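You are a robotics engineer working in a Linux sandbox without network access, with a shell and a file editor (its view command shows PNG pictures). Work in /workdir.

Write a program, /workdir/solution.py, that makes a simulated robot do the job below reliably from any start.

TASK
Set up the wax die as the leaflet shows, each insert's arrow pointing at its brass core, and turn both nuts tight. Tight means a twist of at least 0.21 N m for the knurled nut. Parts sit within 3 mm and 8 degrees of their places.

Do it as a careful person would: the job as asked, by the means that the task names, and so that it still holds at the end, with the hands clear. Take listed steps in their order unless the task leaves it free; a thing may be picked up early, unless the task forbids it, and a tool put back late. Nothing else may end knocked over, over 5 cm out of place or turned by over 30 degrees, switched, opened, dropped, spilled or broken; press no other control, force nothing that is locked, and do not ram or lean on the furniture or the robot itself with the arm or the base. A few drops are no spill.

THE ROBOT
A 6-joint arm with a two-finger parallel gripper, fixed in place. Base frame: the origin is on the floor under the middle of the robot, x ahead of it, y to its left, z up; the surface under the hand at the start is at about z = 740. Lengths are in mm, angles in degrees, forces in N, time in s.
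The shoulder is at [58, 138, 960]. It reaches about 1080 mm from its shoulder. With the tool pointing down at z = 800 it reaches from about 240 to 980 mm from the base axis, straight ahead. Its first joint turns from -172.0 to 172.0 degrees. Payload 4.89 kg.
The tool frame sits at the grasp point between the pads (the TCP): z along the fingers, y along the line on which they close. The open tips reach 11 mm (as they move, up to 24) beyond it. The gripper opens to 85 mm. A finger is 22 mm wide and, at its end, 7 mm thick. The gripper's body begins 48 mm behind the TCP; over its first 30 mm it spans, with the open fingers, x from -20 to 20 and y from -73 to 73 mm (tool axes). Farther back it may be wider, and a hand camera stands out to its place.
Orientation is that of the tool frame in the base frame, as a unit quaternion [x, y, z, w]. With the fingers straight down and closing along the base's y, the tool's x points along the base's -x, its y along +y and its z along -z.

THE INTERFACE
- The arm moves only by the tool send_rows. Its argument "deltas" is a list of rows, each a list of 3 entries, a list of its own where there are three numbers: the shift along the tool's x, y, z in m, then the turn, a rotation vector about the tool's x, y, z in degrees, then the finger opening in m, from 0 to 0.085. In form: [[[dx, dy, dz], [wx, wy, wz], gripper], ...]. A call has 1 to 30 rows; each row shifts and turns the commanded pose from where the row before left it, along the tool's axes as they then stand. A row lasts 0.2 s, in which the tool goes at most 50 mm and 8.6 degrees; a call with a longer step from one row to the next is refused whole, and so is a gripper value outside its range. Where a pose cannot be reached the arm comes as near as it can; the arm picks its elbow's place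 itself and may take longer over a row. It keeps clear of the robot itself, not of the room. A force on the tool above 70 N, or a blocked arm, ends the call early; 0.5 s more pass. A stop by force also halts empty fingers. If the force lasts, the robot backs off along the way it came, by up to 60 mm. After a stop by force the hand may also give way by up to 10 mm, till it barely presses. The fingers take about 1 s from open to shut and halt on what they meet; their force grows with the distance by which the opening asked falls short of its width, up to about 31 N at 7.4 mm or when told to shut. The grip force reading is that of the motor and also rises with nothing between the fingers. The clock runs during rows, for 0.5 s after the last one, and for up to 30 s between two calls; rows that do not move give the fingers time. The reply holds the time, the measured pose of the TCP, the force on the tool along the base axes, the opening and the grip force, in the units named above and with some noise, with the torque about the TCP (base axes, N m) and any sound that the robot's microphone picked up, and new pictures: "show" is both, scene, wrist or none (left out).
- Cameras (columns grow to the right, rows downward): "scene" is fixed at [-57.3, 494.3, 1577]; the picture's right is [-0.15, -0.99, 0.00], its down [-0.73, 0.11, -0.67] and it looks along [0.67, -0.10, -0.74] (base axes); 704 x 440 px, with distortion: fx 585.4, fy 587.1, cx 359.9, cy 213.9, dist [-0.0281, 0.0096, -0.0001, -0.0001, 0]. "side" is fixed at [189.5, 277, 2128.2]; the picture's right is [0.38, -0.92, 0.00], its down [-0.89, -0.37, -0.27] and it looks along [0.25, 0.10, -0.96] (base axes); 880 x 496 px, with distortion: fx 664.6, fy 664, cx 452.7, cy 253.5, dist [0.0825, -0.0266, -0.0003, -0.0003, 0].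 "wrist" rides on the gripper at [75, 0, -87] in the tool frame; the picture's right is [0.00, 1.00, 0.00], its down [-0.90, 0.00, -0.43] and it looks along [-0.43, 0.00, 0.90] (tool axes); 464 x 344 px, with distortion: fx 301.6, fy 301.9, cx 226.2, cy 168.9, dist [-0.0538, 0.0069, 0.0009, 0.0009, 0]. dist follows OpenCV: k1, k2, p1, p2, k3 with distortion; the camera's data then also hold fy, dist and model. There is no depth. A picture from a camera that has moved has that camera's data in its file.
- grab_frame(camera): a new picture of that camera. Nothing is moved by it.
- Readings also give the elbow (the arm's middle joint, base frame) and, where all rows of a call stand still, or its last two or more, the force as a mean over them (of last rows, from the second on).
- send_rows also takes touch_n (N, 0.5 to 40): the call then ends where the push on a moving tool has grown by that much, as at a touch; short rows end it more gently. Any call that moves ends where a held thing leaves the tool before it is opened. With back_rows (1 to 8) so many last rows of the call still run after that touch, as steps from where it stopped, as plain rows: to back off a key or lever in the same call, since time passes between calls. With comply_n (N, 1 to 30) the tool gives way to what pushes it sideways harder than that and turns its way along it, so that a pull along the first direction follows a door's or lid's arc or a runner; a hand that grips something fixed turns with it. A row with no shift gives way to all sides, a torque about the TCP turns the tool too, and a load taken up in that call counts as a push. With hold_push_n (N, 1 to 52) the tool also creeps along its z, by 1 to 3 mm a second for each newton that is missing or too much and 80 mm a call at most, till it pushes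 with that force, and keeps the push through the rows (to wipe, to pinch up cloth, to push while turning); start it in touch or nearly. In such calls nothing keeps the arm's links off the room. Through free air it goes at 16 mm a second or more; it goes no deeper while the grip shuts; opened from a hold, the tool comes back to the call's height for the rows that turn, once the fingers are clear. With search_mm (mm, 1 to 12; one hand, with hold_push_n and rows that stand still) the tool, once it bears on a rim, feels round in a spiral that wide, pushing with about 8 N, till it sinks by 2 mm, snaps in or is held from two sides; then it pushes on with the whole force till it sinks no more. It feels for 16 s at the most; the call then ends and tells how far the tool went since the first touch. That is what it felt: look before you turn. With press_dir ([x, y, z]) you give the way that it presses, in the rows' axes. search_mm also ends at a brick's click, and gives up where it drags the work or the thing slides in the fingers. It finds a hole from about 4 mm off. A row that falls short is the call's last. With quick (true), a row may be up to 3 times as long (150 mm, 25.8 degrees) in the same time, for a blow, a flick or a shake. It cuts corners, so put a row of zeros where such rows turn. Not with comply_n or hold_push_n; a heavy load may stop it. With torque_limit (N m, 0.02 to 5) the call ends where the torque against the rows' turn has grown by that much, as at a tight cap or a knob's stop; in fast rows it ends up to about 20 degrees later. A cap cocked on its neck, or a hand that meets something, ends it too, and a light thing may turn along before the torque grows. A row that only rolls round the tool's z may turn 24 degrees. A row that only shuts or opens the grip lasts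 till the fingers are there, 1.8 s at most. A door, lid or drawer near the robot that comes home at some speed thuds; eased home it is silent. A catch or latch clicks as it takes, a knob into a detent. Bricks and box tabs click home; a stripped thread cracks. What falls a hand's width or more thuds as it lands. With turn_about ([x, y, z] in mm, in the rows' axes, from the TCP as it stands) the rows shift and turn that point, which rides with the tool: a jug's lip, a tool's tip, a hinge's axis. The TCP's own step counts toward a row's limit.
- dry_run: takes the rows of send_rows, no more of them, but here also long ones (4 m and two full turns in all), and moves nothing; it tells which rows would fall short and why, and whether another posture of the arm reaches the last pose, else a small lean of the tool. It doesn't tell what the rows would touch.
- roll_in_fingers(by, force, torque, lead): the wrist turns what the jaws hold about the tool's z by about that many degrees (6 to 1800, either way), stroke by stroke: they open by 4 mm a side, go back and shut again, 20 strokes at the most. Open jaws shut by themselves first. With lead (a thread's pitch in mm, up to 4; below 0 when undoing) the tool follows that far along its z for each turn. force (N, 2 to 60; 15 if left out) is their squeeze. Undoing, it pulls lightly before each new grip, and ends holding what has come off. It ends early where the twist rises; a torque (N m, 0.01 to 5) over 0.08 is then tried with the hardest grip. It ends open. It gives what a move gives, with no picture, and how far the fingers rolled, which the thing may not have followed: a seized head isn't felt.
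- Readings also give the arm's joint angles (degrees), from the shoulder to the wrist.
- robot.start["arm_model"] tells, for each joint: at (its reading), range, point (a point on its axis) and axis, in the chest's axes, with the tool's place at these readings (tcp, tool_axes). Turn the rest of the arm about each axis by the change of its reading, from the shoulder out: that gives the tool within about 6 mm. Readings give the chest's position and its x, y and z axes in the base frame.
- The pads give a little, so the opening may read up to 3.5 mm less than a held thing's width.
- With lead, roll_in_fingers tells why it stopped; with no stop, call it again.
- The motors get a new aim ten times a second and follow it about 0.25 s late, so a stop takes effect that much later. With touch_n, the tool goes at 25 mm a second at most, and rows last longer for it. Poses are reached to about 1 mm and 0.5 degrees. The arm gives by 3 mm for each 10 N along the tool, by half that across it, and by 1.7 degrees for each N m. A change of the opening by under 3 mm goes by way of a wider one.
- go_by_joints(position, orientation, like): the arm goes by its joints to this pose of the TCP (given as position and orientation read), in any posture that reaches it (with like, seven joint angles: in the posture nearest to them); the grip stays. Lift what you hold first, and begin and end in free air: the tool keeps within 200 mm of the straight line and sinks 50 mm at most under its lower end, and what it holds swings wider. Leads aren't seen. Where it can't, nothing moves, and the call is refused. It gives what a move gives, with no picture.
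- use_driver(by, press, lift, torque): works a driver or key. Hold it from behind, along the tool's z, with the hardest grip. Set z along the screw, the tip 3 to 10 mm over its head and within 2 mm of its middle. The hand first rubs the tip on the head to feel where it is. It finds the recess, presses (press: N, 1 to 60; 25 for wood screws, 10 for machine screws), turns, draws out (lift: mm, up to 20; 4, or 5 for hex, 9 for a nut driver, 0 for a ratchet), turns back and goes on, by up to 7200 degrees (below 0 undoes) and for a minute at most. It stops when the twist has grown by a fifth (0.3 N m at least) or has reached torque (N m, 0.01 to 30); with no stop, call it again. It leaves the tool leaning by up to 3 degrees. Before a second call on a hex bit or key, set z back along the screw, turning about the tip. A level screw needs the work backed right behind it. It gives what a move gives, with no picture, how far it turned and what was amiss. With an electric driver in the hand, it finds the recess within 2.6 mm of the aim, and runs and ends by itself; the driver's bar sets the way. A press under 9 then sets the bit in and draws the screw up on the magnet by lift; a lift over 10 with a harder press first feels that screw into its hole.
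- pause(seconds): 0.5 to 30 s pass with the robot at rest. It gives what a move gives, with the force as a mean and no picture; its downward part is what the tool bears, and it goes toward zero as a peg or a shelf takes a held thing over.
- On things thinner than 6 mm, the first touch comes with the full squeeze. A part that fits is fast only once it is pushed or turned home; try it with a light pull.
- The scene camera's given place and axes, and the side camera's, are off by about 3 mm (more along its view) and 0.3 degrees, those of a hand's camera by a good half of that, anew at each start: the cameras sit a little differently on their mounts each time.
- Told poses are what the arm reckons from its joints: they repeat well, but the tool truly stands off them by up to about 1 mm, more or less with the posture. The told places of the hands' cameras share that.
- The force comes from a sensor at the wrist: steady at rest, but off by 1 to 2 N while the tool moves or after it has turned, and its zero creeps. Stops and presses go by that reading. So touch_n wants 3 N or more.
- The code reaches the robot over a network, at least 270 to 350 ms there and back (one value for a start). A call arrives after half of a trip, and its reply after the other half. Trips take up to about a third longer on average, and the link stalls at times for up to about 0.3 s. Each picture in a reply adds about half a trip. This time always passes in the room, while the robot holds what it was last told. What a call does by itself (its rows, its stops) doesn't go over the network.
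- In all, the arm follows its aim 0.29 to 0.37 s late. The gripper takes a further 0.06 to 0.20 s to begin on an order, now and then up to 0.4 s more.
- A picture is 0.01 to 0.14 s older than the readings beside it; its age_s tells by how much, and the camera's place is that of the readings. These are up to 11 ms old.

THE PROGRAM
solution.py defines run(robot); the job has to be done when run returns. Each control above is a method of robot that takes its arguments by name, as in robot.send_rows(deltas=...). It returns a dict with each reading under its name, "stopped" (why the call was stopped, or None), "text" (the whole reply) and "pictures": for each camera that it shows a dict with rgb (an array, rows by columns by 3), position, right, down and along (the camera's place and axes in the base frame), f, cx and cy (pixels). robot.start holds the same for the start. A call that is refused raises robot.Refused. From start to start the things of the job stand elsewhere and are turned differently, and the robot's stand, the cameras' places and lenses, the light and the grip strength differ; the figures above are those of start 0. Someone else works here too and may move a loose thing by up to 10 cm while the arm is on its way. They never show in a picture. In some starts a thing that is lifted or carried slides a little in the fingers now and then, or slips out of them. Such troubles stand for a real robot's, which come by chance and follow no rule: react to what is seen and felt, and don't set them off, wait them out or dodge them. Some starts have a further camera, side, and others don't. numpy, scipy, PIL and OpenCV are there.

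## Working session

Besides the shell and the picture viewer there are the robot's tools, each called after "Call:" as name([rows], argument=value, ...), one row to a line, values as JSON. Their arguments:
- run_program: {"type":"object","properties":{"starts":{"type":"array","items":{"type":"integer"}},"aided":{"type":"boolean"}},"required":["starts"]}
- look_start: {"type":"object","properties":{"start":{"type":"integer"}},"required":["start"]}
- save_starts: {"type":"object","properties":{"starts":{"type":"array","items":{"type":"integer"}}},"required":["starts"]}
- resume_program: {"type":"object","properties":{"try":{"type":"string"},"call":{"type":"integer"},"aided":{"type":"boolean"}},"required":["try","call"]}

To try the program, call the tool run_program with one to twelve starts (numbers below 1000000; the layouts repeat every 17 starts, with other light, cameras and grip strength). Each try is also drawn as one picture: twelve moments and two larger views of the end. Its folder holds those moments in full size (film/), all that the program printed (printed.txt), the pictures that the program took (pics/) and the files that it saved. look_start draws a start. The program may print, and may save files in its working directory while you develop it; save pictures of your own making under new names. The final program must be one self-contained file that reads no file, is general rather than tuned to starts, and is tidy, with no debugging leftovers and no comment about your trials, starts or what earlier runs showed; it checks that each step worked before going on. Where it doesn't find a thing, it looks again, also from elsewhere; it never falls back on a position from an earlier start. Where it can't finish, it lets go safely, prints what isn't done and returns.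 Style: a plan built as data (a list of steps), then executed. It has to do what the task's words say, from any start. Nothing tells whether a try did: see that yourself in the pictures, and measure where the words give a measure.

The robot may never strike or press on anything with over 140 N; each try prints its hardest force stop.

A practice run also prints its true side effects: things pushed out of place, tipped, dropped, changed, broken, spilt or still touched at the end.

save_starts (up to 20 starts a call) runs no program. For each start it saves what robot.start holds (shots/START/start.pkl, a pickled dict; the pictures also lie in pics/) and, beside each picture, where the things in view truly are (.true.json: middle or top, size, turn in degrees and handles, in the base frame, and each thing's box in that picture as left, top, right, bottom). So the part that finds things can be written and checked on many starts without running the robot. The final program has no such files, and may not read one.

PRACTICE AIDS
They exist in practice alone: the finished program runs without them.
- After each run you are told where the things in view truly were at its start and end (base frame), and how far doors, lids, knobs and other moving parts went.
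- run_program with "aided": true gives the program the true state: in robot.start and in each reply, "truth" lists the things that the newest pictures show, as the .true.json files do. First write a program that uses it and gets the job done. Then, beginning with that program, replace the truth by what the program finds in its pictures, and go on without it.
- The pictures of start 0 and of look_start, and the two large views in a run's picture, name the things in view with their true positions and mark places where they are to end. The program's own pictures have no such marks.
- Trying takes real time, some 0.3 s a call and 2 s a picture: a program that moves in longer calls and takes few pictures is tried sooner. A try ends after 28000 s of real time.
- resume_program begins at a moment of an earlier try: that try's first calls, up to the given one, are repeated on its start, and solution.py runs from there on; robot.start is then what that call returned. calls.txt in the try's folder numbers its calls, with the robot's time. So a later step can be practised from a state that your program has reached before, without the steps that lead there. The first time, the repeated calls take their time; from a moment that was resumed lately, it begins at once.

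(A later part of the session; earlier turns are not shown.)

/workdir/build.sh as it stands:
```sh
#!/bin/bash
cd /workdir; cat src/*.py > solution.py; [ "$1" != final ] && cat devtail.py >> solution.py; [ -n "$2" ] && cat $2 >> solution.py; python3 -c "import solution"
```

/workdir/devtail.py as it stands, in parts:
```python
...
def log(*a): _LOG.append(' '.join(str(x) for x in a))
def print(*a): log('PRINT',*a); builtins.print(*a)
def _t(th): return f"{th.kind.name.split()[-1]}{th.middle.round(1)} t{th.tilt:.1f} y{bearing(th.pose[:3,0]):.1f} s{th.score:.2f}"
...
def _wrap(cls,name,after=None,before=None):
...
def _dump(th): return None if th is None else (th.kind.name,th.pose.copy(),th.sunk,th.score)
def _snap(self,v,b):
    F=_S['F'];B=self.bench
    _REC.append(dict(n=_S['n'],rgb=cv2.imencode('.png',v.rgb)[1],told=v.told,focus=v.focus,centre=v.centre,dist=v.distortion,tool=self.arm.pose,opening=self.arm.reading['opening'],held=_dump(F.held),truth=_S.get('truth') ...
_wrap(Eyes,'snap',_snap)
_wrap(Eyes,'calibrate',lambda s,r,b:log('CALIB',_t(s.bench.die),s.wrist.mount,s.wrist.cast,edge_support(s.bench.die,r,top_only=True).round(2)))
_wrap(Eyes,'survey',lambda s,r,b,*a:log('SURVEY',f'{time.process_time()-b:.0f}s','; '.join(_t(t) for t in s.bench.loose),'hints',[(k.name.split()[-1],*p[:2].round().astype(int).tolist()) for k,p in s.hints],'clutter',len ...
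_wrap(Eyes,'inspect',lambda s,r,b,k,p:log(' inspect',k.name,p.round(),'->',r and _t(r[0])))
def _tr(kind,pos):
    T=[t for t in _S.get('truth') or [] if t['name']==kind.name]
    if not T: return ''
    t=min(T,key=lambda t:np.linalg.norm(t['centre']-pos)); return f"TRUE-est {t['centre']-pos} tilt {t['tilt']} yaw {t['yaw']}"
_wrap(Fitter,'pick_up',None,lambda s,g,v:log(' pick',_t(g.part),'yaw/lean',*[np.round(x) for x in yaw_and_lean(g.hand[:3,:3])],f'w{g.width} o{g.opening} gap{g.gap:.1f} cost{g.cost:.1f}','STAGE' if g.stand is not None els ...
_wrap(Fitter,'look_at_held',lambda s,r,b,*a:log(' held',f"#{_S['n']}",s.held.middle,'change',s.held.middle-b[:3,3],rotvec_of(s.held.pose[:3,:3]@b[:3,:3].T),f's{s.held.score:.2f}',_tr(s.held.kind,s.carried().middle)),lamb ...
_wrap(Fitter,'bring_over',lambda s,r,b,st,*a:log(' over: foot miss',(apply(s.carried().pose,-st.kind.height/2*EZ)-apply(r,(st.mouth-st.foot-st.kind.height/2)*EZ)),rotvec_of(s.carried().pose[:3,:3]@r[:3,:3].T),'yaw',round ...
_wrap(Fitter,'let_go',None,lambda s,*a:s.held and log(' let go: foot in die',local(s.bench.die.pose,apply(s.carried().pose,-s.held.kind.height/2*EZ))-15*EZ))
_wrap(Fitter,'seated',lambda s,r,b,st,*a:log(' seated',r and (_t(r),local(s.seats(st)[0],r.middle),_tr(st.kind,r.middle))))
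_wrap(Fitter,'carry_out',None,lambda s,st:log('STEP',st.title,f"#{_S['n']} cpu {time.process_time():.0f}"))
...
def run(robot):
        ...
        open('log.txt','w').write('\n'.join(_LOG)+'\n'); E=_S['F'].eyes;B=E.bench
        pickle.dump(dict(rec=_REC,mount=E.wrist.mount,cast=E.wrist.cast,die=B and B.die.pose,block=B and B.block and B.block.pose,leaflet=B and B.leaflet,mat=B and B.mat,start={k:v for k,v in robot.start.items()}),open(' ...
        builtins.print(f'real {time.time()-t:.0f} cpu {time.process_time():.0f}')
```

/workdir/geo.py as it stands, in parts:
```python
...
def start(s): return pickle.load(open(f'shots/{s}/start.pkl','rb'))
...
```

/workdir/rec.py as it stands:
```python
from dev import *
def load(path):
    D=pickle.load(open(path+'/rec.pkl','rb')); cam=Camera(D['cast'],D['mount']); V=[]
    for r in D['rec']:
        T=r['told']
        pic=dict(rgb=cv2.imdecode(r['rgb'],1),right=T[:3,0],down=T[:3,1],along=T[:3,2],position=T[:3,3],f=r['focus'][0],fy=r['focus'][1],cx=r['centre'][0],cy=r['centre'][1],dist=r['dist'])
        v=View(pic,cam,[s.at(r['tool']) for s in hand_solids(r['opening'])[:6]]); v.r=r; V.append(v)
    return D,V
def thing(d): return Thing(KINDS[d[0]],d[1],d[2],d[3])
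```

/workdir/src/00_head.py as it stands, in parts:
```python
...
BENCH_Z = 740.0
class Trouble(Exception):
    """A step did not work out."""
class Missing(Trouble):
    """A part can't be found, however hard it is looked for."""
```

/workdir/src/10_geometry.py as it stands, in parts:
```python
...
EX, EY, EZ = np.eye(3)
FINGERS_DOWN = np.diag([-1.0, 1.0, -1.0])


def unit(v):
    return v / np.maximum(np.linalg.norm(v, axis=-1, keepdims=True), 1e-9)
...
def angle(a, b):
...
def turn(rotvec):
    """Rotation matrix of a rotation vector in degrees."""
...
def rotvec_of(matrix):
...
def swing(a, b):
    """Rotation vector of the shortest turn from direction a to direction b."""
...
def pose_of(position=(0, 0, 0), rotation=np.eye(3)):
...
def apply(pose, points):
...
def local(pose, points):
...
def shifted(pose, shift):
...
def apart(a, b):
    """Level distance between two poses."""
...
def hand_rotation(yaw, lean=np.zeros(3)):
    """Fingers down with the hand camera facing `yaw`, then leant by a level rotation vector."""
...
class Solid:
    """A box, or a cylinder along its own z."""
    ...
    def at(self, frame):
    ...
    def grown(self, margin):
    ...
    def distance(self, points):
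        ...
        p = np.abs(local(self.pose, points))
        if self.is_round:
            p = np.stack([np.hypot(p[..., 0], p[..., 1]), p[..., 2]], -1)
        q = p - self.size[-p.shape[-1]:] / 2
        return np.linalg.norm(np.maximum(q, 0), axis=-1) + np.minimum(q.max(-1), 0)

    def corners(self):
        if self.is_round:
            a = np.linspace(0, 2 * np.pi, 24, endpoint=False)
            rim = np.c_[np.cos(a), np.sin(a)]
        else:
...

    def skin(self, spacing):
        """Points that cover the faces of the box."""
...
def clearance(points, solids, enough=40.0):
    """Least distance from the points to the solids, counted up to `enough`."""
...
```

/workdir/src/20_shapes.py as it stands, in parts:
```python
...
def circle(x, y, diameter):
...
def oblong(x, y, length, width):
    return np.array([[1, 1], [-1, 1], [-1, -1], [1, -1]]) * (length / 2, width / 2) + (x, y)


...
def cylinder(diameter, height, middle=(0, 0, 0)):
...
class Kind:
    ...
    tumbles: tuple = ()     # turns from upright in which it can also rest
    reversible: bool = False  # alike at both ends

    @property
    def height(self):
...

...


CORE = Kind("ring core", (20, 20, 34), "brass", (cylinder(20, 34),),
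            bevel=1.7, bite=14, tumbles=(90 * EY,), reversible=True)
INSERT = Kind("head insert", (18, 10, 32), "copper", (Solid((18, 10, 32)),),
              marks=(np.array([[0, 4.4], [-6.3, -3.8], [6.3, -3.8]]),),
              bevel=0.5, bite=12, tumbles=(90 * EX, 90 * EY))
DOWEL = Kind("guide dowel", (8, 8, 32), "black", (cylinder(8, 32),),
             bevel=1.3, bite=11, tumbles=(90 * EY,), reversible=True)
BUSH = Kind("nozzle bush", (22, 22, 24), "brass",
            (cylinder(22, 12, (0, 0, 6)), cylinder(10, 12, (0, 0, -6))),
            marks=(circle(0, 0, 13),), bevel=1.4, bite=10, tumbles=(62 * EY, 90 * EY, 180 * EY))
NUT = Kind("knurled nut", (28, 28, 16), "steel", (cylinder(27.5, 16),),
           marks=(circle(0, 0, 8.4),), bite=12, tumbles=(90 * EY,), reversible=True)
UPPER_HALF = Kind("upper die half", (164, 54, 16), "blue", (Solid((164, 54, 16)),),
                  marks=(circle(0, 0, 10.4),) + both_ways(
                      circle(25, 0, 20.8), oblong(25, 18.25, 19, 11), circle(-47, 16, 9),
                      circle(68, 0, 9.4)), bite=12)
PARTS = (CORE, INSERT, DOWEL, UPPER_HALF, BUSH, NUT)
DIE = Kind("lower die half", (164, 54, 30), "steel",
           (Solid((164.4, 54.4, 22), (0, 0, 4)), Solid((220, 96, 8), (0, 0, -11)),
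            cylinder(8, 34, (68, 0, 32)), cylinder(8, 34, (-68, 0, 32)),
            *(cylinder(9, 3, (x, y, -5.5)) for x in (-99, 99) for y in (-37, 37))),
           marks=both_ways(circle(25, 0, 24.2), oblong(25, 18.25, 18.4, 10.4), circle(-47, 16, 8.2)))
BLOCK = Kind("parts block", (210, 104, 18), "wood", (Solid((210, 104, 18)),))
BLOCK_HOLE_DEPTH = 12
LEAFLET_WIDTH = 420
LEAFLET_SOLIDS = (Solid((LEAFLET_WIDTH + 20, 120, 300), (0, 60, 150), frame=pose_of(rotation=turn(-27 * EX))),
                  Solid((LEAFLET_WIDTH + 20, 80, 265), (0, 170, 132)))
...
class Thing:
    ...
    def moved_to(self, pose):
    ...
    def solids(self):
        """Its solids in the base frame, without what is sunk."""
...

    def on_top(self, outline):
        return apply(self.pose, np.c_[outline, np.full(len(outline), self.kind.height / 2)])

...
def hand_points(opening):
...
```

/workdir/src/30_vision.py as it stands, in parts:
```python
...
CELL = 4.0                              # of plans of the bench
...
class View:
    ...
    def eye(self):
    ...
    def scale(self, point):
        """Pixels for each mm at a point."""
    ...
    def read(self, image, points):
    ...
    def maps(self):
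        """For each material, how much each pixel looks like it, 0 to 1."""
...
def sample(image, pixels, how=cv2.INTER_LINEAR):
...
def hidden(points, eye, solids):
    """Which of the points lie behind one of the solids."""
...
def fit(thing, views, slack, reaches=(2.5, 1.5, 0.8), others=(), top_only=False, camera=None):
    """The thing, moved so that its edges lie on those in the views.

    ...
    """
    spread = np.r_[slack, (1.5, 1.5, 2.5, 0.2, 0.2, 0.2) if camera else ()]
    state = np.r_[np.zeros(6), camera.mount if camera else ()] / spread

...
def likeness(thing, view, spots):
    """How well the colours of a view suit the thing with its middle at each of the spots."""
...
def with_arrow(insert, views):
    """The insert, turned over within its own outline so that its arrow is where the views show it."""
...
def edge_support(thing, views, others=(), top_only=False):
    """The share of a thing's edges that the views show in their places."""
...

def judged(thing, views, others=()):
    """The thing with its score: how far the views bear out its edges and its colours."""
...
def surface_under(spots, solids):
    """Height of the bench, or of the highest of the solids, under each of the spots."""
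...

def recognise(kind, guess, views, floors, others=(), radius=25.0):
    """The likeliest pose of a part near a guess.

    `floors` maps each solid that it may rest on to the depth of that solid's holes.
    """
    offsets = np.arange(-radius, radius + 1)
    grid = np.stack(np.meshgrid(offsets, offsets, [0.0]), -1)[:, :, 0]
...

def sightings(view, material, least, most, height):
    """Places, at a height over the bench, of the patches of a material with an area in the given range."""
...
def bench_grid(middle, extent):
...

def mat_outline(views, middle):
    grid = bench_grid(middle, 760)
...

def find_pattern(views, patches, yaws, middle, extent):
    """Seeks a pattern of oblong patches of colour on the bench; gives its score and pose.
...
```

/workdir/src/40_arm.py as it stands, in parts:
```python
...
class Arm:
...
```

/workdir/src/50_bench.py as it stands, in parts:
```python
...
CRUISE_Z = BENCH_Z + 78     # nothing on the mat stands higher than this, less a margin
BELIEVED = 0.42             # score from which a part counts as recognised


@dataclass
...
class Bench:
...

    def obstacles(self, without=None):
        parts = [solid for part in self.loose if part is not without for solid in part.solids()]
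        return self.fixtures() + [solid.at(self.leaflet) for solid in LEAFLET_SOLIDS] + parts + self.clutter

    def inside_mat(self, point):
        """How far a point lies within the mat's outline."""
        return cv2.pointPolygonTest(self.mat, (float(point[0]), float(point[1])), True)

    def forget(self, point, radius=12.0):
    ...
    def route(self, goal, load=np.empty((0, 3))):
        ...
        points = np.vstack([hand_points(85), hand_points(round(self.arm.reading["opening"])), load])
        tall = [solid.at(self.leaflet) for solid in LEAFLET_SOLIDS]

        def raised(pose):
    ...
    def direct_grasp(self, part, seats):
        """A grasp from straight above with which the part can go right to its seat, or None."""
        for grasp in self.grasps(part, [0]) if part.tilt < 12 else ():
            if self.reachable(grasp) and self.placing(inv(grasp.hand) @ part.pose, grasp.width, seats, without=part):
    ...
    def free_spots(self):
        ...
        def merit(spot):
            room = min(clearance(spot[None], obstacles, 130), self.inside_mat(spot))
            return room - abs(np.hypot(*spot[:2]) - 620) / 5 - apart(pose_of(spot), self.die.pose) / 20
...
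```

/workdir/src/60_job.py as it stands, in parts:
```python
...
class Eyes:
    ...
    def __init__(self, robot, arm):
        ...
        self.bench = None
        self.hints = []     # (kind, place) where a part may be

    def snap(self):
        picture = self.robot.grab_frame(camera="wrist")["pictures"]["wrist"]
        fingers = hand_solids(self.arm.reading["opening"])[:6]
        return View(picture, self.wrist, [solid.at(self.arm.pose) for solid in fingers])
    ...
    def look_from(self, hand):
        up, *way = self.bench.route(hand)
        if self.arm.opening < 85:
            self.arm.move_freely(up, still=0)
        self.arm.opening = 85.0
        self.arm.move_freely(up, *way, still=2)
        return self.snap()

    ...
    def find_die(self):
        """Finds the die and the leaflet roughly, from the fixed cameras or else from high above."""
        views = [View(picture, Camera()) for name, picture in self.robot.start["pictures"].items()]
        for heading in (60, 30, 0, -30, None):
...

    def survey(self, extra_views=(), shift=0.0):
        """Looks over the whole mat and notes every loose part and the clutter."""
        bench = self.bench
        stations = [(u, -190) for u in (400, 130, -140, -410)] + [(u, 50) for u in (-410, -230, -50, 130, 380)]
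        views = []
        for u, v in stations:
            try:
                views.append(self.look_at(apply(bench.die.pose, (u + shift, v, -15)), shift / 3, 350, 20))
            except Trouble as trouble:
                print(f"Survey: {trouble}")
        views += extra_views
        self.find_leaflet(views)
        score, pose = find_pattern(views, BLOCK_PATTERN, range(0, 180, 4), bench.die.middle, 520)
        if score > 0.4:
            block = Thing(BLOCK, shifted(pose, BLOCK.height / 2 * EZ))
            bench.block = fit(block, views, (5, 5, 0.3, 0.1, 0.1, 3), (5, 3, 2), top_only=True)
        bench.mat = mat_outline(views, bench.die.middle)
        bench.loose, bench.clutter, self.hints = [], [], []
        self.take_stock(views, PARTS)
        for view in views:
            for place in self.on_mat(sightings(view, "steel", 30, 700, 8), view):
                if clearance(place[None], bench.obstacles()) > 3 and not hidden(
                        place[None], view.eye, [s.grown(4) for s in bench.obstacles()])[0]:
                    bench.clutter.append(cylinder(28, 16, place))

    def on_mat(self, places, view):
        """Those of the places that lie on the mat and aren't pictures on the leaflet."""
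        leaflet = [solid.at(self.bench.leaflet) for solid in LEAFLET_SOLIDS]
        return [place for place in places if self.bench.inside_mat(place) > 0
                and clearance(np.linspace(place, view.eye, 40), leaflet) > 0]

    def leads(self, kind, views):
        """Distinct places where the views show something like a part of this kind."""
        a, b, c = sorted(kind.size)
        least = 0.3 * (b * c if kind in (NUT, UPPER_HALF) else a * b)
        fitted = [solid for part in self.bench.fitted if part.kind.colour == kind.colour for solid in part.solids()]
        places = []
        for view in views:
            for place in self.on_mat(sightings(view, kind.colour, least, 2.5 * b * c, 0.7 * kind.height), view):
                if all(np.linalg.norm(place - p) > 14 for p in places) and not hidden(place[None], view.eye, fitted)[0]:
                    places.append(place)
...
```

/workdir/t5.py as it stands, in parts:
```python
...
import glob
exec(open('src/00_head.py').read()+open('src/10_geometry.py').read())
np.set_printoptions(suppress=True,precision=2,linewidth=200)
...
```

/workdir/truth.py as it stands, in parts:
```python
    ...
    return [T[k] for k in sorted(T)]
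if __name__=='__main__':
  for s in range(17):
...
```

View /workdir/v/a.png

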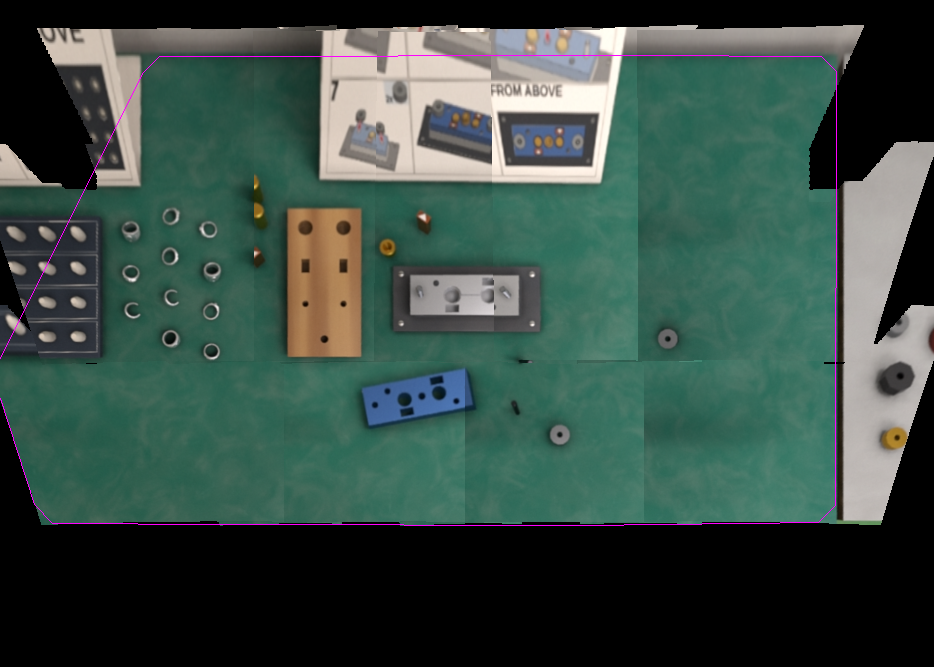

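```bash
cd /workdir && cp -r src src_v1 && python3 - <<'E'
import re
def sub(path,a,b,n=1):
    s=open(path).read(); assert s.count(a)>=1,(path,a); open(path,'w').write(s.replace(a,b) if n==0 else s.replace(a,b,n))
g='src/10_geometry.py'
sub(g,'''        if self.is_round:
            a = np.linspace(0, 2 * np.pi, 24, endpoint=False)
            rim = np.c_[np.cos(a), np.sin(a)]
        else:
            rim = np.array([[1, 1], [-1, 1], [-1, -1], [1, -1]])
        return apply(self.pose, [(x, y, z) * self.size / 2 for z in (-1, 1) for x, y in rim])
''','''        """Points round the foot, then round the top."""
        rim = UNIT_CIRCLE if self.is_round else UNIT_SQUARE
        return apply(self.pose, np.column_stack([np.tile(rim, (2, 1)), np.repeat((-1, 1), len(rim))]) * self.size / 2)
''')
sub(g,'''FINGERS_DOWN = np.diag([-1.0, 1.0, -1.0])
''','''FINGERS_DOWN = np.diag([-1.0, 1.0, -1.0])
UNIT_CIRCLE = np.array([(np.cos(a), np.sin(a)) for a in np.radians(range(0, 360, 15))])
UNIT_SQUARE = np.array([(1, 1), (-1, 1), (-1, -1), (1, -1)])
''')
h='src/20_shapes.py'
sub(h,'''    a = np.linspace(0, 2 * np.pi, 24, endpoint=False)
    return np.c_[np.cos(a), np.sin(a)] * diameter / 2 + (x, y)''','''    return UNIT_CIRCLE * diameter / 2 + (x, y)''')
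sub(h,'''np.array([[1, 1], [-1, 1], [-1, -1], [1, -1]]) * (length''','''UNIT_SQUARE * (length''')
sub(h,'''    reversible: bool = False  # alike at both ends
''','''    reversible: bool = False  # alike at both ends
    count: int = 2
''')
sub(h,'''tumbles=(62 * EY, 90 * EY, 180 * EY))''','''tumbles=(62 * EY, 90 * EY, 180 * EY), count=1)''')
sub(h,'''circle(68, 0, 9.4)), bite=12)''','''circle(68, 0, 9.4)), bite=12, count=1)''')
v='src/30_vision.py'
sub(v,'''def recognise(kind, guess, views, floors, others=(), radius=25.0):
    """The likeliest pose of a part near a guess.
''','''def recognise(kind, guess, views, floors, others, tumbles=(0 * EZ,)):
    """The likeliest pose of a part near a guess, turned from upright in one of the given ways.
''')
s=open(v).read()
a=s.index('    offsets = np.arange(-radius'); b=s.index('def sightings')
s=s[:a]+'''    offsets = np.arange(-24.0, 25.0)
    grid = np.stack(np.meshgrid(offsets, offsets, [0.0]), -1)[:, :, 0]
    surface = surface_under(guess + grid, floors)
    rests = [(level, 0.0) for level in np.unique(surface)]
    rests += [(solid.top, depth) for solid, depth in floors.items() if depth and solid.top in surface]
    trials = []
    for tumble, (level, sunk) in product(tumbles, rests):
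        on_end = abs(turn(tumble)[2, 2]) > 0.99
        if sunk and (not on_end or kind in (NUT, UPPER_HALF)):
            continue
        step = 360 if on_end and kind.is_round else 4 if kind is UPPER_HALF else 15
        for yaw in range(0, 360 if kind is BUSH else 180, step):
            thing = Thing(kind, pose_of((*guess[:2], 0), turn(yaw * EZ) @ turn(tumble)), sunk)
            thing.pose[2, 3] = level - sunk - thing.lowest()
            scores = np.mean([likeness(thing, view, thing.middle + grid) for view in views], 0)
            scores *= surface == level
            shift = grid.reshape(-1, 3)[scores.argmax()]
            trials.append((Thing(kind, shifted(thing.pose, shift), sunk, scores.max()), on_end))
    results = []
    for thing, on_end in sorted(trials, key=lambda trial: -trial[0].score)[:3]:
        if kind is INSERT:
            thing = with_arrow(thing, views)
        lean = 0.3 if on_end else 8
        slack = (3, 3, 1 if on_end else 3, lean, lean, 0.1 if kind.is_round else 8)
        if thing.score > 0.1:
            thing = judged(fit(thing, views, slack, (3, 2, 1.5, 0.8), others), views, others)
        results.append(thing)
    return best_scored(results)


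def best_scored(things):
    return max(things, key=lambda thing: thing.score)


'''+s[b:]
a=s.index('def mat_outline'); b=s.index('def find_pattern')
s=s[:a]+'''class Mat:
    """The open mat: what is green, with the small things and the job's own solids on it."""

    def __init__(self, views, middle, solids):
        grid = bench_grid(middle, 760)
        mask = np.any([plan_of(views, "mat", grid) > 0.5] + [s.distance(grid) < 20 for s in solids], 0)
        mask = mask.astype(np.uint8)
        for operation, width in ((cv2.MORPH_OPEN, 20), (cv2.MORPH_CLOSE, 100)):
            disc = cv2.getStructuringElement(cv2.MORPH_ELLIPSE, (int(width / CELL),) * 2)
            mask = cv2.morphologyEx(mask, operation, disc)
        self.corner = grid[0, 0, :2]
        self.depths = cv2.distanceTransform(mask, cv2.DIST_L2, 3) * CELL

    def depth(self, point):
        """How far a point lies within the mat."""
        return float(sample(self.depths, (point[:2] - self.corner) / CELL))


'''+s[b:]
open(v,'w').write(s)
b_='src/50_bench.py'
sub(b_,'''    def inside_mat(self, point):
        """How far a point lies within the mat's outline."""
        return cv2.pointPolygonTest(self.mat, (float(point[0]), float(point[1])), True)
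''','''    def lacks(self, kind):
        """Whether some part of this kind isn't yet surely accounted for."""
        sure = self.fitted + [part for part in self.loose if part.score > SURE]
        return sum(part.kind is kind for part in sure) < kind.count
''')
sub(b_,'self.inside_mat(spot)','self.mat.depth(spot)')
sub(b_,'''counts as recognised
''','''counts as recognised
SURE = 0.55
''')
sub(b_,'''        return self.fixtures() + [solid.at(self.leaflet) for solid in LEAFLET_SOLIDS] + parts + self.clutter''','''        return self.fixtures() + self.leaflet_solids() + parts + self.clutter''')
sub(b_,'''        tall = [solid.at(self.leaflet) for solid in LEAFLET_SOLIDS]
''','''        tall = self.leaflet_solids()
''')
sub(b_,'''    def obstacles(self''','''    def leaflet_solids(self):
        return [solid.at(self.leaflet) for solid in LEAFLET_SOLIDS]

    def obstacles(self''')
sub(b_,'''        for grasp in self.grasps(part, [0]) if''','''        for grasp in self.grasps(part, [0]) if''')
s=open('src/60_job.py').read()
a=s.index('    def survey(self'); 
head=s[:a]
head=head.replace('''        picture = self.robot.grab_frame(camera="wrist")["pictures"]["wrist"]
''','''        """A view from the hand camera, placed by the tool's pose so that the two agree."""
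        picture = self.robot.grab_frame(camera="wrist")["pictures"]["wrist"]
        picture = dict(picture, position=apply(self.arm.pose, self.mount))
''').replace('''        up, *way = self.bench.route(hand)
        if self.arm.opening < 85:
            self.arm.move_freely(up, still=0)
        self.arm.opening = 85.0
        self.arm.move_freely(up, *way, still=2)
''','''        self.arm.opening = 85.0
        self.arm.move_freely(*self.bench.route(hand), still=2)
''').replace("self.hints = []     # (kind, place) where a part may be","self.hints = []     # doubtful sightings of parts")
head=head.replace("for name, picture in self.robot.start[\"pictures\"].items()]","for picture in self.robot.start[\"pictures\"].values()]")
open('src/60_eyes.py','w').write(head+'''    def survey(self, extra_views=(), shift=0.0):
        """Looks over the whole mat and notes every loose part and the clutter."""
        bench = self.bench
        stations = [(u, -190) for u in (400, 130, -140, -410)] + [(u, 50) for u in (-410, -230, -50, 130, 380)]
        views = []
        for u, v in stations:
            try:
                views.append(self.look_at(apply(bench.die.pose, (u + shift, v, -15)), shift / 3, 350, 20))
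            except Trouble as trouble:
                print(f"Survey: {trouble}")
        views += extra_views
        self.find_leaflet(views)
        score, pose = find_pattern(views, BLOCK_PATTERN, range(0, 180, 4), bench.die.middle, 520)
        if score > 0.4:
            block = Thing(BLOCK, shifted(pose, BLOCK.height / 2 * EZ))
            bench.block = fit(block, views, (5, 5, 0.3, 0.1, 0.1, 3), (5, 3, 2), top_only=True)
        bench.loose, bench.clutter, self.hints = [], [], []
        bench.mat = Mat(views, bench.die.middle, bench.obstacles())
        self.take_stock(views, PARTS)
        for view in views:
            for place in self.on_mat(sightings(view, "steel", 30, 700, 8), view):
                if clearance(place[None], bench.obstacles()) > 3 and not hidden(
                        place[None], view.eye, [s.grown(4) for s in bench.obstacles()])[0]:
                    bench.clutter.append(cylinder(28, 16, place))

    def look_round(self, kind, place):
        """Seeks a part in the surroundings of the place where it was last known to be."""
        target = np.array([*place[:2], BENCH_Z + 15])
        self.take_stock([self.look_at(target, swerve, 330, 25) for swerve in (-70, 0, 70)], [kind])

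    def on_mat(self, places, view):
        """Those of the places that lie on the mat and aren't pictures on the leaflet."""
        return [place for place in places if self.bench.mat.depth(place) > 0
                and clearance(np.linspace(place, view.eye, 40), self.bench.leaflet_solids()) > 0]

    def leads(self, kind, views):
        """Places where something not yet known looks like a part of this kind, each with its best views."""
        bench = self.bench
        a, b, c = sorted(kind.size)
        least = 0.3 * (b * c if kind in (NUT, UPPER_HALF) else a * b)
        known = [solid for part in bench.fitted + bench.loose if part.kind.colour == kind.colour
                 for solid in part.solids()]
        places = []
        for view in views:
            for place in self.on_mat(sightings(view, kind.colour, least, 2.5 * b * c, 0.7 * kind.height), view):
                if any(np.linalg.norm(place - p) < 14 for p in places) or hidden(place[None], view.eye, known)[0]:
                    continue
                places.append(place)
                around = place + np.r_[np.eye(3), -np.eye(3)] * 12
                seen = [v for v in views if v.read(v.free, around).min() > 0.5 and angle(v.eye - place, EZ) < 58
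                        and hidden(around, v.eye, bench.fixtures()).mean() < 0.9]
                if seen:
                    yield place, sorted(seen, key=lambda v: -v.scale(place))[:3]

    def take_stock(self, views, kinds):
        """Notes the parts that the views show, the upright ones first; doubtful ones become hints."""
        bench = self.bench
        for upright in (True, False):
            found = [recognise(kind, place, seen, bench.floors(), bench.fixtures(), UPRIGHT if upright else kind.tumbles)
                     for kind in kinds if bench.lacks(kind) and (upright or kind.tumbles)
                     for place, seen in self.leads(kind, views)]
            for part in sorted(found, key=lambda part: -part.score):
                if bench.mat.depth(part.middle) < 10 or part.overlaps(bench.fitted + bench.loose):
                    continue
                if part.score > BELIEVED:
                    bench.note(part)
                elif part.score > 0.15:
                    self.hints.append(part)

    def inspect(self, guess):
        """Looks closely at a part from two sides. Gives it as it is now, or None, and the views."""
        bench, kind = self.bench, guess.kind
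        distance = 215 if kind is UPPER_HALF else 165

        def near(place):
            part = recognise(kind, place, views, bench.floors(), bench.fixtures(), UPRIGHT)
            if part.score > 0.7 or not kind.tumbles:
                return part
            tumbled = recognise(kind, place, views, bench.floors(), bench.fixtures(), kind.tumbles)
            return tumbled if tumbled.score > part.score + 0.05 else part

        views = [self.look_at(guess.middle, swerve, distance) for swerve in (-45, 45)]
        found = near(guess.middle)
        if found.score > 0.2 and (found.score < SURE or found.tilt > 12):
            views.append(self.look_at(found.middle, 0, distance, slant=15))
            found = near(found.middle)
        bench.loose = [part for part in bench.loose if part is not guess]
        rivals = [part for part in bench.loose if part.kind is not kind and part.score > found.score]
        if found.score < BELIEVED or found.overlaps(bench.fitted + rivals):
            return None, views
        bench.note(found)
        return found, views

    def find(self, kind, preference):
        """A loose part of this kind, with close views of it. Looks further afield if none is where it was."""
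        for shift in (0, 90, -90, None):
            tried = []
            while len(tried) < 6:
                guesses = sorted((part for part in self.bench.loose if part.kind is kind), key=preference)
                guesses += sorted((part for part in self.hints if part.kind is kind and not part.overlaps(tried)),
                                  key=lambda part: -part.score)
                if not guesses:
                    break
                guess = guesses[0]
                tried.append(guess)
                found, views = self.inspect(guess)
                if guess.score > BELIEVED and not (found and apart(found.pose, guess.pose) < 15):
                    print(f"A {kind.name} isn't where it was; looking round")
                    self.look_round(kind, guess.middle)
                elif found:
                    return found, views
            if shift is not None:
                print(f"A {kind.name} is missing; looking over the whole bench")
                self.survey(shift=shift)
        raise Missing(f"no loose {kind.name} is to be seen")
''')
sub(v,'others, tumbles=(0 * EZ,)):','others, tumbles):')
sub(v,'(1.5, 1.5, 2.5, 0.2, 0.2, 0.2)','(2, 2, 3, 0.2, 0.2, 0.2)')
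sub(h,'''BLOCK_HOLE_DEPTH = 12
''','''UPRIGHT = (np.zeros(3),)
BLOCK_HOLE_DEPTH = 12
''')
sub(h,'''    def on_top(self''','''    def overlaps(self, things):
        return any(solid.distance(self.middle) < 2.5 for thing in things for solid in thing.solids())

    def on_top(self''')
E
rm src/60_job.py; cat > src/70_job.py <<'E'


# ---------------------------------------------------------------- handling the parts

TIGHTENING_TORQUE = 0.3     # N m; tight is 0.21
THREAD_PITCH = 1.25


@dataclass(frozen=True)
class Step:
    title: str
    kind: Kind
    place: tuple            # of the seat, along and across the die
    mouth: float            # height over the lower half's face at which the part begins to engage
    foot: float             # height of its foot when it is home
    yaws: tuple = tuple(range(0, 360, 10))
    thread: float = 0.0     # length of the last stretch, over which it has to be screwed


class Fitter:
    """Carries out the steps of the plan."""

    def __init__(self, robot):
        self.robot = robot
        self.arm = Arm(robot)
        self.eyes = Eyes(robot, self.arm)
        self.held = None    # the part in the hand, posed in the tool frame
        self.width = 0.0

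    @property
    def bench(self):
        return self.eyes.bench

    def get_ready(self):
        self.eyes.find_die()
        self.eyes.survey(self.eyes.calibrate())

    def seats(self, step):
        middle = (*step.place, DIE.height / 2 + step.foot + step.kind.height / 2)
        die = self.bench.die.pose
        if step.kind is BUSH:
            half = next(part for part in self.bench.fitted if part.kind is UPPER_HALF)
            die = shifted(die, (half.middle - die[:3, 3]) * (1, 1, 0))
        return [die @ pose_of(middle, turn(yaw * EZ)) for yaw in step.yaws]

    def carried(self):
        return self.held.moved_to(self.arm.pose @ self.held.pose)

    def has_hold(self):
        return -4.5 < self.arm.reading["opening"] - self.width < 2.5

    def check_grip(self):
        if not self.has_hold():
            raise Trouble(f"the {self.held.kind.name} isn't in the fingers as it should be")

    def carry_to(self, hand):
        load = np.vstack([solid.skin(10) for solid in self.held.solids()])
        self.arm.move_freely(*self.bench.route(hand, load), pace=30, still=2)
        self.check_grip()

    def rise(self):
        """Takes the fingers straight up, clear of everything on the mat."""
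        lowest = apply(self.arm.pose, hand_points(round(self.arm.reading["opening"])))[:, 2].min()
        if lowest < CRUISE_Z:
            self.arm.lift(CRUISE_Z - lowest, 6)

    def free_spot(self):
        """A spot on the mat that a fresh look shows to be empty."""
        taken = []
        for spot in self.bench.free_spots():
            if len(taken) < 5 and all(np.linalg.norm(spot - other) > 70 for other in taken):
                view = self.eyes.look_at(spot, distance=220, slant=20)
                if view.read(view.maps["mat"], spot + Solid((90, 90, 0)).skin(3)).mean() > 0.98:
                    return spot
                taken.append(spot)
        raise Trouble("there is no free spot on the mat")

    def pick_up(self, grasp, views):
        arm, bench, part = self.arm, self.bench, grasp.part
        top = max(solid.corners()[:, 2].max() for solid in part.solids())
        rise = top + 12 - apply(grasp.hand, hand_points(grasp.width))[:, 2].min()
        arm.opening = grasp.opening
        arm.move_freely(*bench.route(shifted(grasp.hand, (rise + 15) * EZ)), still=3)
        view = self.eyes.snap()
        if edge_support(part, [view], bench.fixtures()) < 0.45 * edge_support(part, views, bench.fixtures()):
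            raise Trouble(f"the {part.kind.name} has moved")
        arm.move_freely(shifted(grasp.hand, rise * EZ), pace=5, still=0, touch_n=6)
        arm.settle(shifted(grasp.hand, rise * EZ), 20 * EZ)
        close_to_floor = grasp.gap < 2.5
        if arm.lower(arm.pose[2, 3] - grasp.hand[2, 3] - 4 * close_to_floor, 3, 5):
            raise Trouble(f"the fingers met something on the way down to the {part.kind.name}")
        if close_to_floor and arm.lower(4 + grasp.gap + 3, 0.5, 3):
            arm.lift(1)
        arm.grip(0, still=4)
        self.held, self.width = Thing(part.kind, inv(arm.pose) @ part.pose), grasp.width
        self.held.pose[1, 3] = 0
        bench.forget(part.middle)
        self.check_grip()
        arm.lift(part.sunk + 6, 4)

    def let_go(self):
        opening = self.arm.reading["opening"]
        if self.arm.opening < opening - 2 or opening < 2:
            self.arm.grip(opening + 6, still=4)
        self.held = None
        self.rise()

    def look_at_held(self):
        """Measures anew how the part sits between the pads."""
        view = self.eyes.snap()
        part = self.carried()
        closing = np.abs(self.held.pose[1, :3]) > 0.7
        slack = np.r_[np.where(closing, 0.3, 2.0) * (1, 1, 0.5), np.where(closing, 2.0, 0.3)]
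        seen = judged(fit(part, [view], slack, (4, 2.5, 1.5, 0.8)), [view])
        self.held = seen.moved_to(inv(self.arm.pose) @ seen.pose)

    def stand(self, pose):
        """Sets the held part down on the mat in the given pose."""
        arm = self.arm
        self.carry_to(shifted(pose, 18 * EZ) @ inv(self.held.pose))
        self.look_at_held()
        arm.settle(shifted(pose, 8 * EZ) @ inv(self.held.pose))
        arm.lower(18, 0.7, 3)
        self.check_grip()
        self.bench.note(Thing(self.held.kind, self.carried().pose, score=1.0))
        self.let_go()

    def fetch(self, step):
        """Takes up a part for the step; one that is awkward to get at is first stood on a free spot."""
        bench, seats = self.bench, self.seats(step)
        for _ in range(5):
            part, views = self.eyes.find(step.kind, lambda p: (bench.direct_grasp(p, seats) is None) / 4 - p.score)
            grasp = bench.direct_grasp(part, seats) or bench.staging_grasp(part, self.free_spot())
            if grasp is None:
                raise Trouble(f"the {step.kind.name} can't be gripped where it is")
            self.pick_up(grasp, views)
            if grasp.stand is None:
                return
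            self.stand(grasp.stand)
        raise Trouble(f"the {step.kind.name} won't stand upright")

    def insert(self, step):
        """Lowers the held part into its seat, or as far as its thread."""
        arm = self.arm
        placing = self.bench.placing(self.held.pose, self.width, self.seats(step), least=-1.5)
        if placing is None:
            raise Trouble(f"there is no room for the fingers at the seat of the {step.kind.name}")
        seat, travel = placing[1] @ self.held.pose, step.mouth - step.foot

        def proud():
            self.check_grip()
            return self.carried().middle[2] - seat[2, 3] - step.thread

        for attempt in range(3):
            above = shifted(seat, (travel + 16) * EZ) @ inv(self.held.pose)
            if attempt:
                arm.lift(above[2, 3] - arm.pose[2, 3], 4)
                arm.move_freely(above, still=2)
            else:
                self.carry_to(above)
            self.look_at_held()
            foot = apply(self.held.pose, -step.kind.height / 2 * EZ)
            arm.settle(shifted(seat, (travel + 6) * EZ) @ inv(self.held.pose), foot)
            arm.lower(proud() + 6, 1.0, 6)
            if proud() > 6 and attempt:
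                arm.move(still=10, hold_push_n=10, search_mm=2 + attempt)
            if proud() < 6:
                return
        raise Trouble(f"the {step.kind.name} won't go in")

    def tighten(self):
        """Runs the nut between the fingers down its stud until it takes the full torque."""
        for _ in range(8):
            self.arm.reading = self.robot.roll_in_fingers(by=1800, force=15, torque=TIGHTENING_TORQUE,
                                                          lead=THREAD_PITCH)
            self.arm.opening, self.held = self.arm.reading["opening"], None
            if "torque asked for" in self.arm.reading["text"]:
                return
        raise Trouble("the nut doesn't come tight")

    def seated(self, step):
        """The part as a fresh look shows it at home in its seat, or None."""
        others = self.bench.fixtures()
        seat = self.seats(step)[0]
        views = [self.eyes.look_at(seat[:3, 3], swerve, 190, 28) for swerve in (-40, 40)]
        part = Thing(step.kind, seat, 12 if step.kind is BUSH else max(0.0, -step.foot))
        part = fit(part, views, (1, 1, 4, 1, 1, 2), (4, 3, 2, 1), others)
        part.score = edge_support(part, views, others)
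        if step.kind is INSERT:
            part = with_arrow(part, views)
        error = inv(seat) @ part.pose
        at_home = np.linalg.norm(error[:3, 3]) < 2.2 and np.linalg.norm(rotvec_of(error[:3, :3])) < 6
        return part if at_home and part.score > 0.55 else None

    def recover(self):
        """Frees the hand after a mishap: sets down what it holds, or looks for what it has lost."""
        arm = self.arm
        if self.held:
            arm.move(still=5)
            if self.has_hold():
                try:
                    self.put_aside()
                except Trouble as trouble:
                    print(f"Setting the part aside: {trouble}")
        lost = self.held and self.carried()
        self.let_go()
        if lost:
            self.eyes.look_round(lost.kind, lost.middle)

    def put_aside(self):
        part = self.carried()
        upright = turn(swing(part.pose[:3, 2], EZ)) @ part.pose[:3, :3]
        for spot, rotation in product(self.bench.free_spots()[:5], (upright, part.pose[:3, :3])):
            placing = self.bench.placing(self.held.pose, self.width, resting_poses(part, rotation, spot))
            if placing:
                return self.stand(placing[1] @ self.held.pose)
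        raise Trouble("there is no room on the mat")

    def carry_out(self, step):
        for attempt in range(6):
            try:
                if attempt in (2, 4):
                    self.eyes.survey()
                self.fetch(step)
                self.insert(step)
                if step.thread:
                    self.tighten()
                self.let_go()
            except Missing:
                raise
            except Trouble as trouble:
                print(f"{step.title}: {trouble}")
                self.recover()
            part = self.seated(step)
            if part:
                self.bench.forget(part.middle)
                self.bench.fitted.append(part)
                return
        raise Trouble(f"the {step.title} could not be fitted")

    def withdraw(self):
        """Leaves the open hand well above the bench."""
        self.let_go()
        self.arm.opening = 85.0
        if self.bench:
            rest = apply(self.bench.die.pose, (0, -200, 250))
            self.arm.move(*self.bench.route(pose_of(rest, hand_rotation(self.bench.facing))))


PLAN = [
    Step("first ring core", CORE, (-25, 0), mouth=0, foot=-14),
    Step("second ring core", CORE, (25, 0), mouth=0, foot=-14),
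    Step("first head insert", INSERT, (-25, -18.25), mouth=0, foot=-14, yaws=(0,)),
    Step("second head insert", INSERT, (25, 18.25), mouth=0, foot=-14, yaws=(180,)),
    Step("first guide dowel", DOWEL, (-47, 16), mouth=0, foot=-14),
    Step("second guide dowel", DOWEL, (47, -16), mouth=0, foot=-14),
    Step("upper die half", UPPER_HALF, (0, 0), mouth=34, foot=0, yaws=(0, 180)),
    Step("nozzle bush", BUSH, (0, 0), mouth=16, foot=4),
    Step("first knurled nut", NUT, (-68, 0), mouth=34, foot=16, thread=5),
    Step("second knurled nut", NUT, (68, 0), mouth=34, foot=16, thread=5),
]


def run(robot):
    fitter = Fitter(robot)
    to_do = list(PLAN)
    try:
        fitter.get_ready()
        while to_do:
            fitter.carry_out(to_do[0])
            del to_do[0]
        print("The wax die is set up and both nuts are tight.")
    except (Trouble, robot.Refused) as trouble:
        print(f"Stopping: {trouble}. Not done: {', '.join(step.title for step in to_do)}.")
    try:
        fitter.withdraw()
    except (Trouble, robot.Refused) as trouble:
        print(f"The hand could not be taken away: {trouble}")
E
python3 - <<'E'
s=open('/workdir/devtail.py').read()
a=s.index("_wrap(Eyes,'survey'"); b=s.index("def _tr(")
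s=s[:a]+'''def _stock(s): return '; '.join(_t(t) for t in s.bench.loose)+' hints '+'; '.join(_t(t) for t in sorted(s.hints,key=lambda t:-t.score)[:3])+f' ({len(s.hints)}) clutter {len(s.bench.clutter)}'
_wrap(Eyes,'survey',lambda s,r,b,*a:log('SURVEY',f'{time.process_time()-b:.0f}s',_stock(s)),lambda s,*a:time.process_time())
_wrap(Eyes,'look_round',lambda s,r,b,k,p:log('ROUND',f"#{_S['n']}",k.name,p.round(),'; '.join(_t(t) for t in s.bench.loose if t.kind is k),'TRUE',[(t['centre'],t['tilt']) for t in _S.get('truth') or [] if t['name']==k.name]))
_wrap(Eyes,'inspect',lambda s,r,b,g:log(' inspect',f"#{_S['n']}",_t(g),'->',r[0] and _t(r[0]),_tr(g.kind,(r[0] or g).middle)))
'''+s[b:]
s=s.replace('''f"TRUE-est {t['centre']-pos} tilt {t['tilt']} yaw {t['yaw']}"''','''f"TRUE-est {(t['centre']-pos).round(1)} t{t['tilt']} y{t['yaw']}"''')
s=s.replace(""",'STAGE' if g.stand is not None else '',_tr(g.part.kind,g.part.middle)))""",""",'STAGE' if g.stand is not None else ''))""").replace("log(' pick',_t(g.part),","log(' pick',")
a=s.index("_wrap(Fitter,'bring_over'"); b=s.index("_wrap(Fitter,'let_go'")
s=s[:a]+s[b:]
s=s.replace("""log(' seated',r and (_t(r),local(s.seats(st)[0],r.middle),_tr(st.kind,r.middle)))""","""log(' seated',r and f'{local(s.seats(st)[0],r.middle).round(1)} s{r.score:.2f}',_tr(st.kind,s.seats(st)[0][:3,3]))""")
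s=s.replace("mat=B and B.mat,","")
s=s.replace("fitted=[_dump(t) for t in B.fitted] if B else []","fitted=[_dump(t) for t in B.fitted] if B else [],loose=[_dump(t) for t in B.loose] if B else []").replace("[-6:-1]","[-8:-1]")
open('/workdir/devtail.py','w').write(s)
E
cat > t8.py <<'E'
from rec import *
import cProfile,pstats
class FakeRobot:
    def __init__(s,start): s.start=start
def offline(D,V):
    R=FakeRobot(D['start']); F=Fitter(R); E=F.eyes; E.wrist=V[0].camera
    E.bench=Bench(F.arm,Thing(DIE,D['die']),D['leaflet'])
    if D['block'] is not None: E.bench.block=Thing(BLOCK,D['block'])
    return F,E,E.bench
def T(th): return f"{th.kind.name.split()[-1]}{th.middle.round(1)} t{th.tilt:.0f} s{th.score:.2f}"
if __name__=='__main__':
    D,V=load(sys.argv[1]); F,E,B=offline(D,V)
    it=iter(V[7:16]); E.look_at=lambda *a,**k:next(it)
    t=time.time(); cProfile.run('E.survey(V[:7])','/tmp/p'); print(time.time()-t)
    print([T(t) for t in B.loose],[T(t) for t in E.hints][:8],len(B.clutter))
    pstats.Stats('/tmp/p').sort_stats('cumtime').print_stats(14)
    S=[v for v in V if 'seated' in v.r['who']]
    for i,st in enumerate(PLAN):
        out=[]
        for j in (i,i-1,i-2):
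            if j<0: continue
            B.fitted=[thing(t) for t in S[2*i].r['fitted']]
            vs=S[2*j:2*j+2]; seat=F.seats(st)[0]
            part = Thing(st.kind, seat, 12 if st.kind is BUSH else max(0.0, -st.foot))
            part = fit(part, vs, (1, 1, 4, 1, 1, 2), (4, 3, 2, 1), B.fixtures())
            out.append((round(edge_support(part,vs,B.fixtures()),2),local(seat,part.middle).round(1)))
        print(st.title,*[f'{a} {b}' for a,b in out])
E
./build.sh; python3 t8.py runs/009_start0 | cut -c1-600
```

```text
54.85086131095886
['nut[570.2 146.4 748.1] t0 s0.85', 'half[460.3 332.9 747.9] t0 s0.80', 'bush[585.5 520.5 752.4] t0 s0.80', 'nut[792.9 134.7 748.1] t0 s0.77', 'dowel[553.2 217.4 756.3] t0 s0.72', 'insert[647.9 511.6 755.7] t0 s0.72', 'core[480.4 689.  757.3] t0 s0.68', 'core[503.  720.6 757.4] t0 s0.68', 'dowel[610.3 269.2 756. ] t0 s0.61', 'insert[437.  651.9 755.6] t0 s0.51', 'dowel[381.  369.8 755.9] t0 s0.47', 'dowel[593.1 685.4 756. ] t0 s0.42'] ['nut[333.2 811.8 747.2] t0 s0.37', 'nut[373.8 686.3 747.9] t0 s0.34', 'nut[261.  659.4 748.5] t0 s0.30', 'dowel[258.9 660.2 756.1] t0 s0.28', 'dowel[259.  660.1
Wed Dec 23 04:13:00 2026    /tmp/p

         9735609 function calls (9732185 primitive calls) in 54.841 seconds

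   Ordered by: cumulative time
   List reduced from 290 to 14 due to restriction <14>

   ncalls  tottime  percall  cumtime  percall filename:lineno(function)
        1    0.000    0.000   54.841   54.841 {built-in method builtins.exec}
        1    0.000    0.000   54.841   54.841 <string>:1(<module>)
        1    0.003    0.003   54.841   54.841 /workdir/src/60_eyes.py:84(survey)
        1    0.011    0.011   49.148   49.148 /workdir/src/60_eyes.py:138(take_stock)
      150    0.308    0.002   47.318    0.315 /workdir/src/30_vision.py:277(recognise)
     3155    1.466    0.000   23.497    0.007 /workdir/src/30_vision.py:190(likeness)
      188    0.290    0.002   19.257    0.102 /workdir/src/30_vision.py:157(fit)
     9993    0.834    0.000   15.656    0.002 /workdir/src/30_vision.py:214(share)
     2663    0.835    0.000   15.311    0.006 /workdir/src/30_vision.py:132(match_edges)
    76418    4.100    0.000   11.528    0.000 /workdir/src/30_vision.py:38(project)
     9993   10.124    0.001   10.124    0.001 {matchTemplate}
     2663    3.347    0.001    8.272    0.003 /workdir/src/20_shapes.py:116(edges)
    15771    0.336    0.000    6.289    0.000 /workdir/src/30_vision.py:171(misses)
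      187    0.026    0.000    5.876    0.031 /workdir/src/30_vision.py:259(judged)


first ring core 0.85 [-0.1  0.2  0.4]
second ring core 0.82 [ 0.1  0.2 -0.1] 0.35 [0.6 0.3 0.9]
first head insert 0.87 [ 0.1 -0.1 -0.2] 0.39 [-0.2 -0.2  0.5] 0.36 [ 0.3  0.  -1. ]
second head insert 0.92 [0.2 0.4 0. ] 0.61 [-0.2  0.6 -4.1] 0.54 [ 0.1 -0.1  0.7]
first guide dowel 0.85 [ 0.  -0.1 -0.2] 0.37 [-0.1 -0.1 -0.1] 0.41 [ 0.  -0.3 -5.2]
second guide dowel 0.89 [ 0.2 -0.4 -0.2] 0.08 [0.6 0.1 2.6] 0.38 [ 0.1 -0.1 -2.2]
upper die half 0.91 [ 0.1  0.9 -0.1] 0.46 [ 0.3 -0.6  1.1] 0.51 [-0.2 -0.2  0.7]
nozzle bush 0.94 [-0.8 -1.1  0.3] 0.18 [0.  0.6 4.6] 0.37 [ 0.6 -0.4  2.4]
first knurled nut 0.84 [-0.1  0.1  0.6] 0.35 [ 0.3 -0.3  0.1] 0.37 [-0.1 -0.   0. ]
second knurled nut 0.87 [-0.1 -0.2  0.2] 0.18 [ 0.8 -0.4  1.6] 0.34 [-0.3  0.2  0.5]
```

```bash
cd /workdir && cat > ed.py <<'E'
def sub(path,a,b):
    path='/workdir/'+path; s=open(path).read(); assert s.count(a)==1,(path,s.count(a),a); open(path,'w').write(s.replace(a,b))
def between(path,a,b,new):
    path='/workdir/'+path; s=open(path).read(); i=s.index(a); j=s.index(b,i) if b else len(s); open(path,'w').write(s[:i]+new+s[j:])
G,S,V,A,B,E,J=['src/'+n for n in('10_geometry.py','20_shapes.py','30_vision.py','40_arm.py','50_bench.py','60_eyes.py','70_job.py')]
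E
python3 - <<'E'
from ed import *
sub(V,'''def judged(thing''','''def top_colour(thing, views):
    """How much of a thing's top face has its colour."""
    points = thing.on_top(circle(0, 0, 0.75) * thing.kind.size[:2])
    return np.mean([view.read(view.maps[thing.kind.colour], points) for view in views])


def judged(thing''')
sub(J,'''        return part if at_home and part.score > 0.55 else None''','''        return part if at_home and part.score + top_colour(part, views) / 4 > 0.7 else None''')
sub(E,'''                if part.score > BELIEVED:
''','''                if part.score > BELIEVED and bench.lacks(part.kind):
''')
sub('t8.py',"2),local(seat","2),round(float(top_colour(part,vs)),2),local(seat")
sub('t8.py',"f'{a} {b}' for a,b in","f'{a} c{c} {b}' for a,c,b in")
sub('t8.py',"cProfile.run('E.survey(V[:7])','/tmp/p');","len(sys.argv)>2 and E.survey(V[:7]);")
sub('t8.py',"    pstats.Stats('/tmp/p').sort_stats('cumtime').print_stats(14)\n","")
E
./build.sh; python3 t8.py runs/009_start0 | cut -c1-600
```

```text
7.152557373046875e-06
[] [] 0
first ring core 0.85 c0.94 [-0.1  0.2  0.4]
second ring core 0.82 c0.97 [ 0.1  0.2 -0.1] 0.35 c0.0 [0.6 0.3 0.9]
first head insert 0.87 c0.91 [ 0.1 -0.1 -0.2] 0.39 c0.0 [-0.2 -0.2  0.5] 0.36 c0.0 [ 0.3  0.  -1. ]
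second head insert 0.92 c0.93 [0.2 0.4 0. ] 0.61 c0.0 [-0.2  0.6 -4.1] 0.54 c0.0 [ 0.1 -0.1  0.7]
first guide dowel 0.85 c0.91 [ 0.  -0.1 -0.2] 0.37 c0.0 [-0.1 -0.1 -0.1] 0.41 c0.01 [ 0.  -0.3 -5.2]
second guide dowel 0.89 c0.86 [ 0.2 -0.4 -0.2] 0.08 c0.13 [0.6 0.1 2.6] 0.38 c0.0 [ 0.1 -0.1 -2.2]
upper die half 0.91 c0.83 [ 0.1  0.9 -0.1] 0.46 c0.0 [ 0.3 -0.6  1.1] 0.51 c0.0 [-0.2 -0.2  0.7]
nozzle bush 0.94 c1.0 [-0.8 -1.1  0.3] 0.18 c0.0 [0.  0.6 4.6] 0.37 c0.08 [ 0.6 -0.4  2.4]
first knurled nut 0.84 c1.0 [-0.1  0.1  0.6] 0.35 c0.07 [ 0.3 -0.3  0.1] 0.37 c0.09 [-0.1 -0.   0. ]
second knurled nut 0.87 c1.0 [-0.1 -0.2  0.2] 0.18 c0.05 [ 0.8 -0.4  1.6] 0.34 c0.09 [-0.3  0.2  0.5]
```

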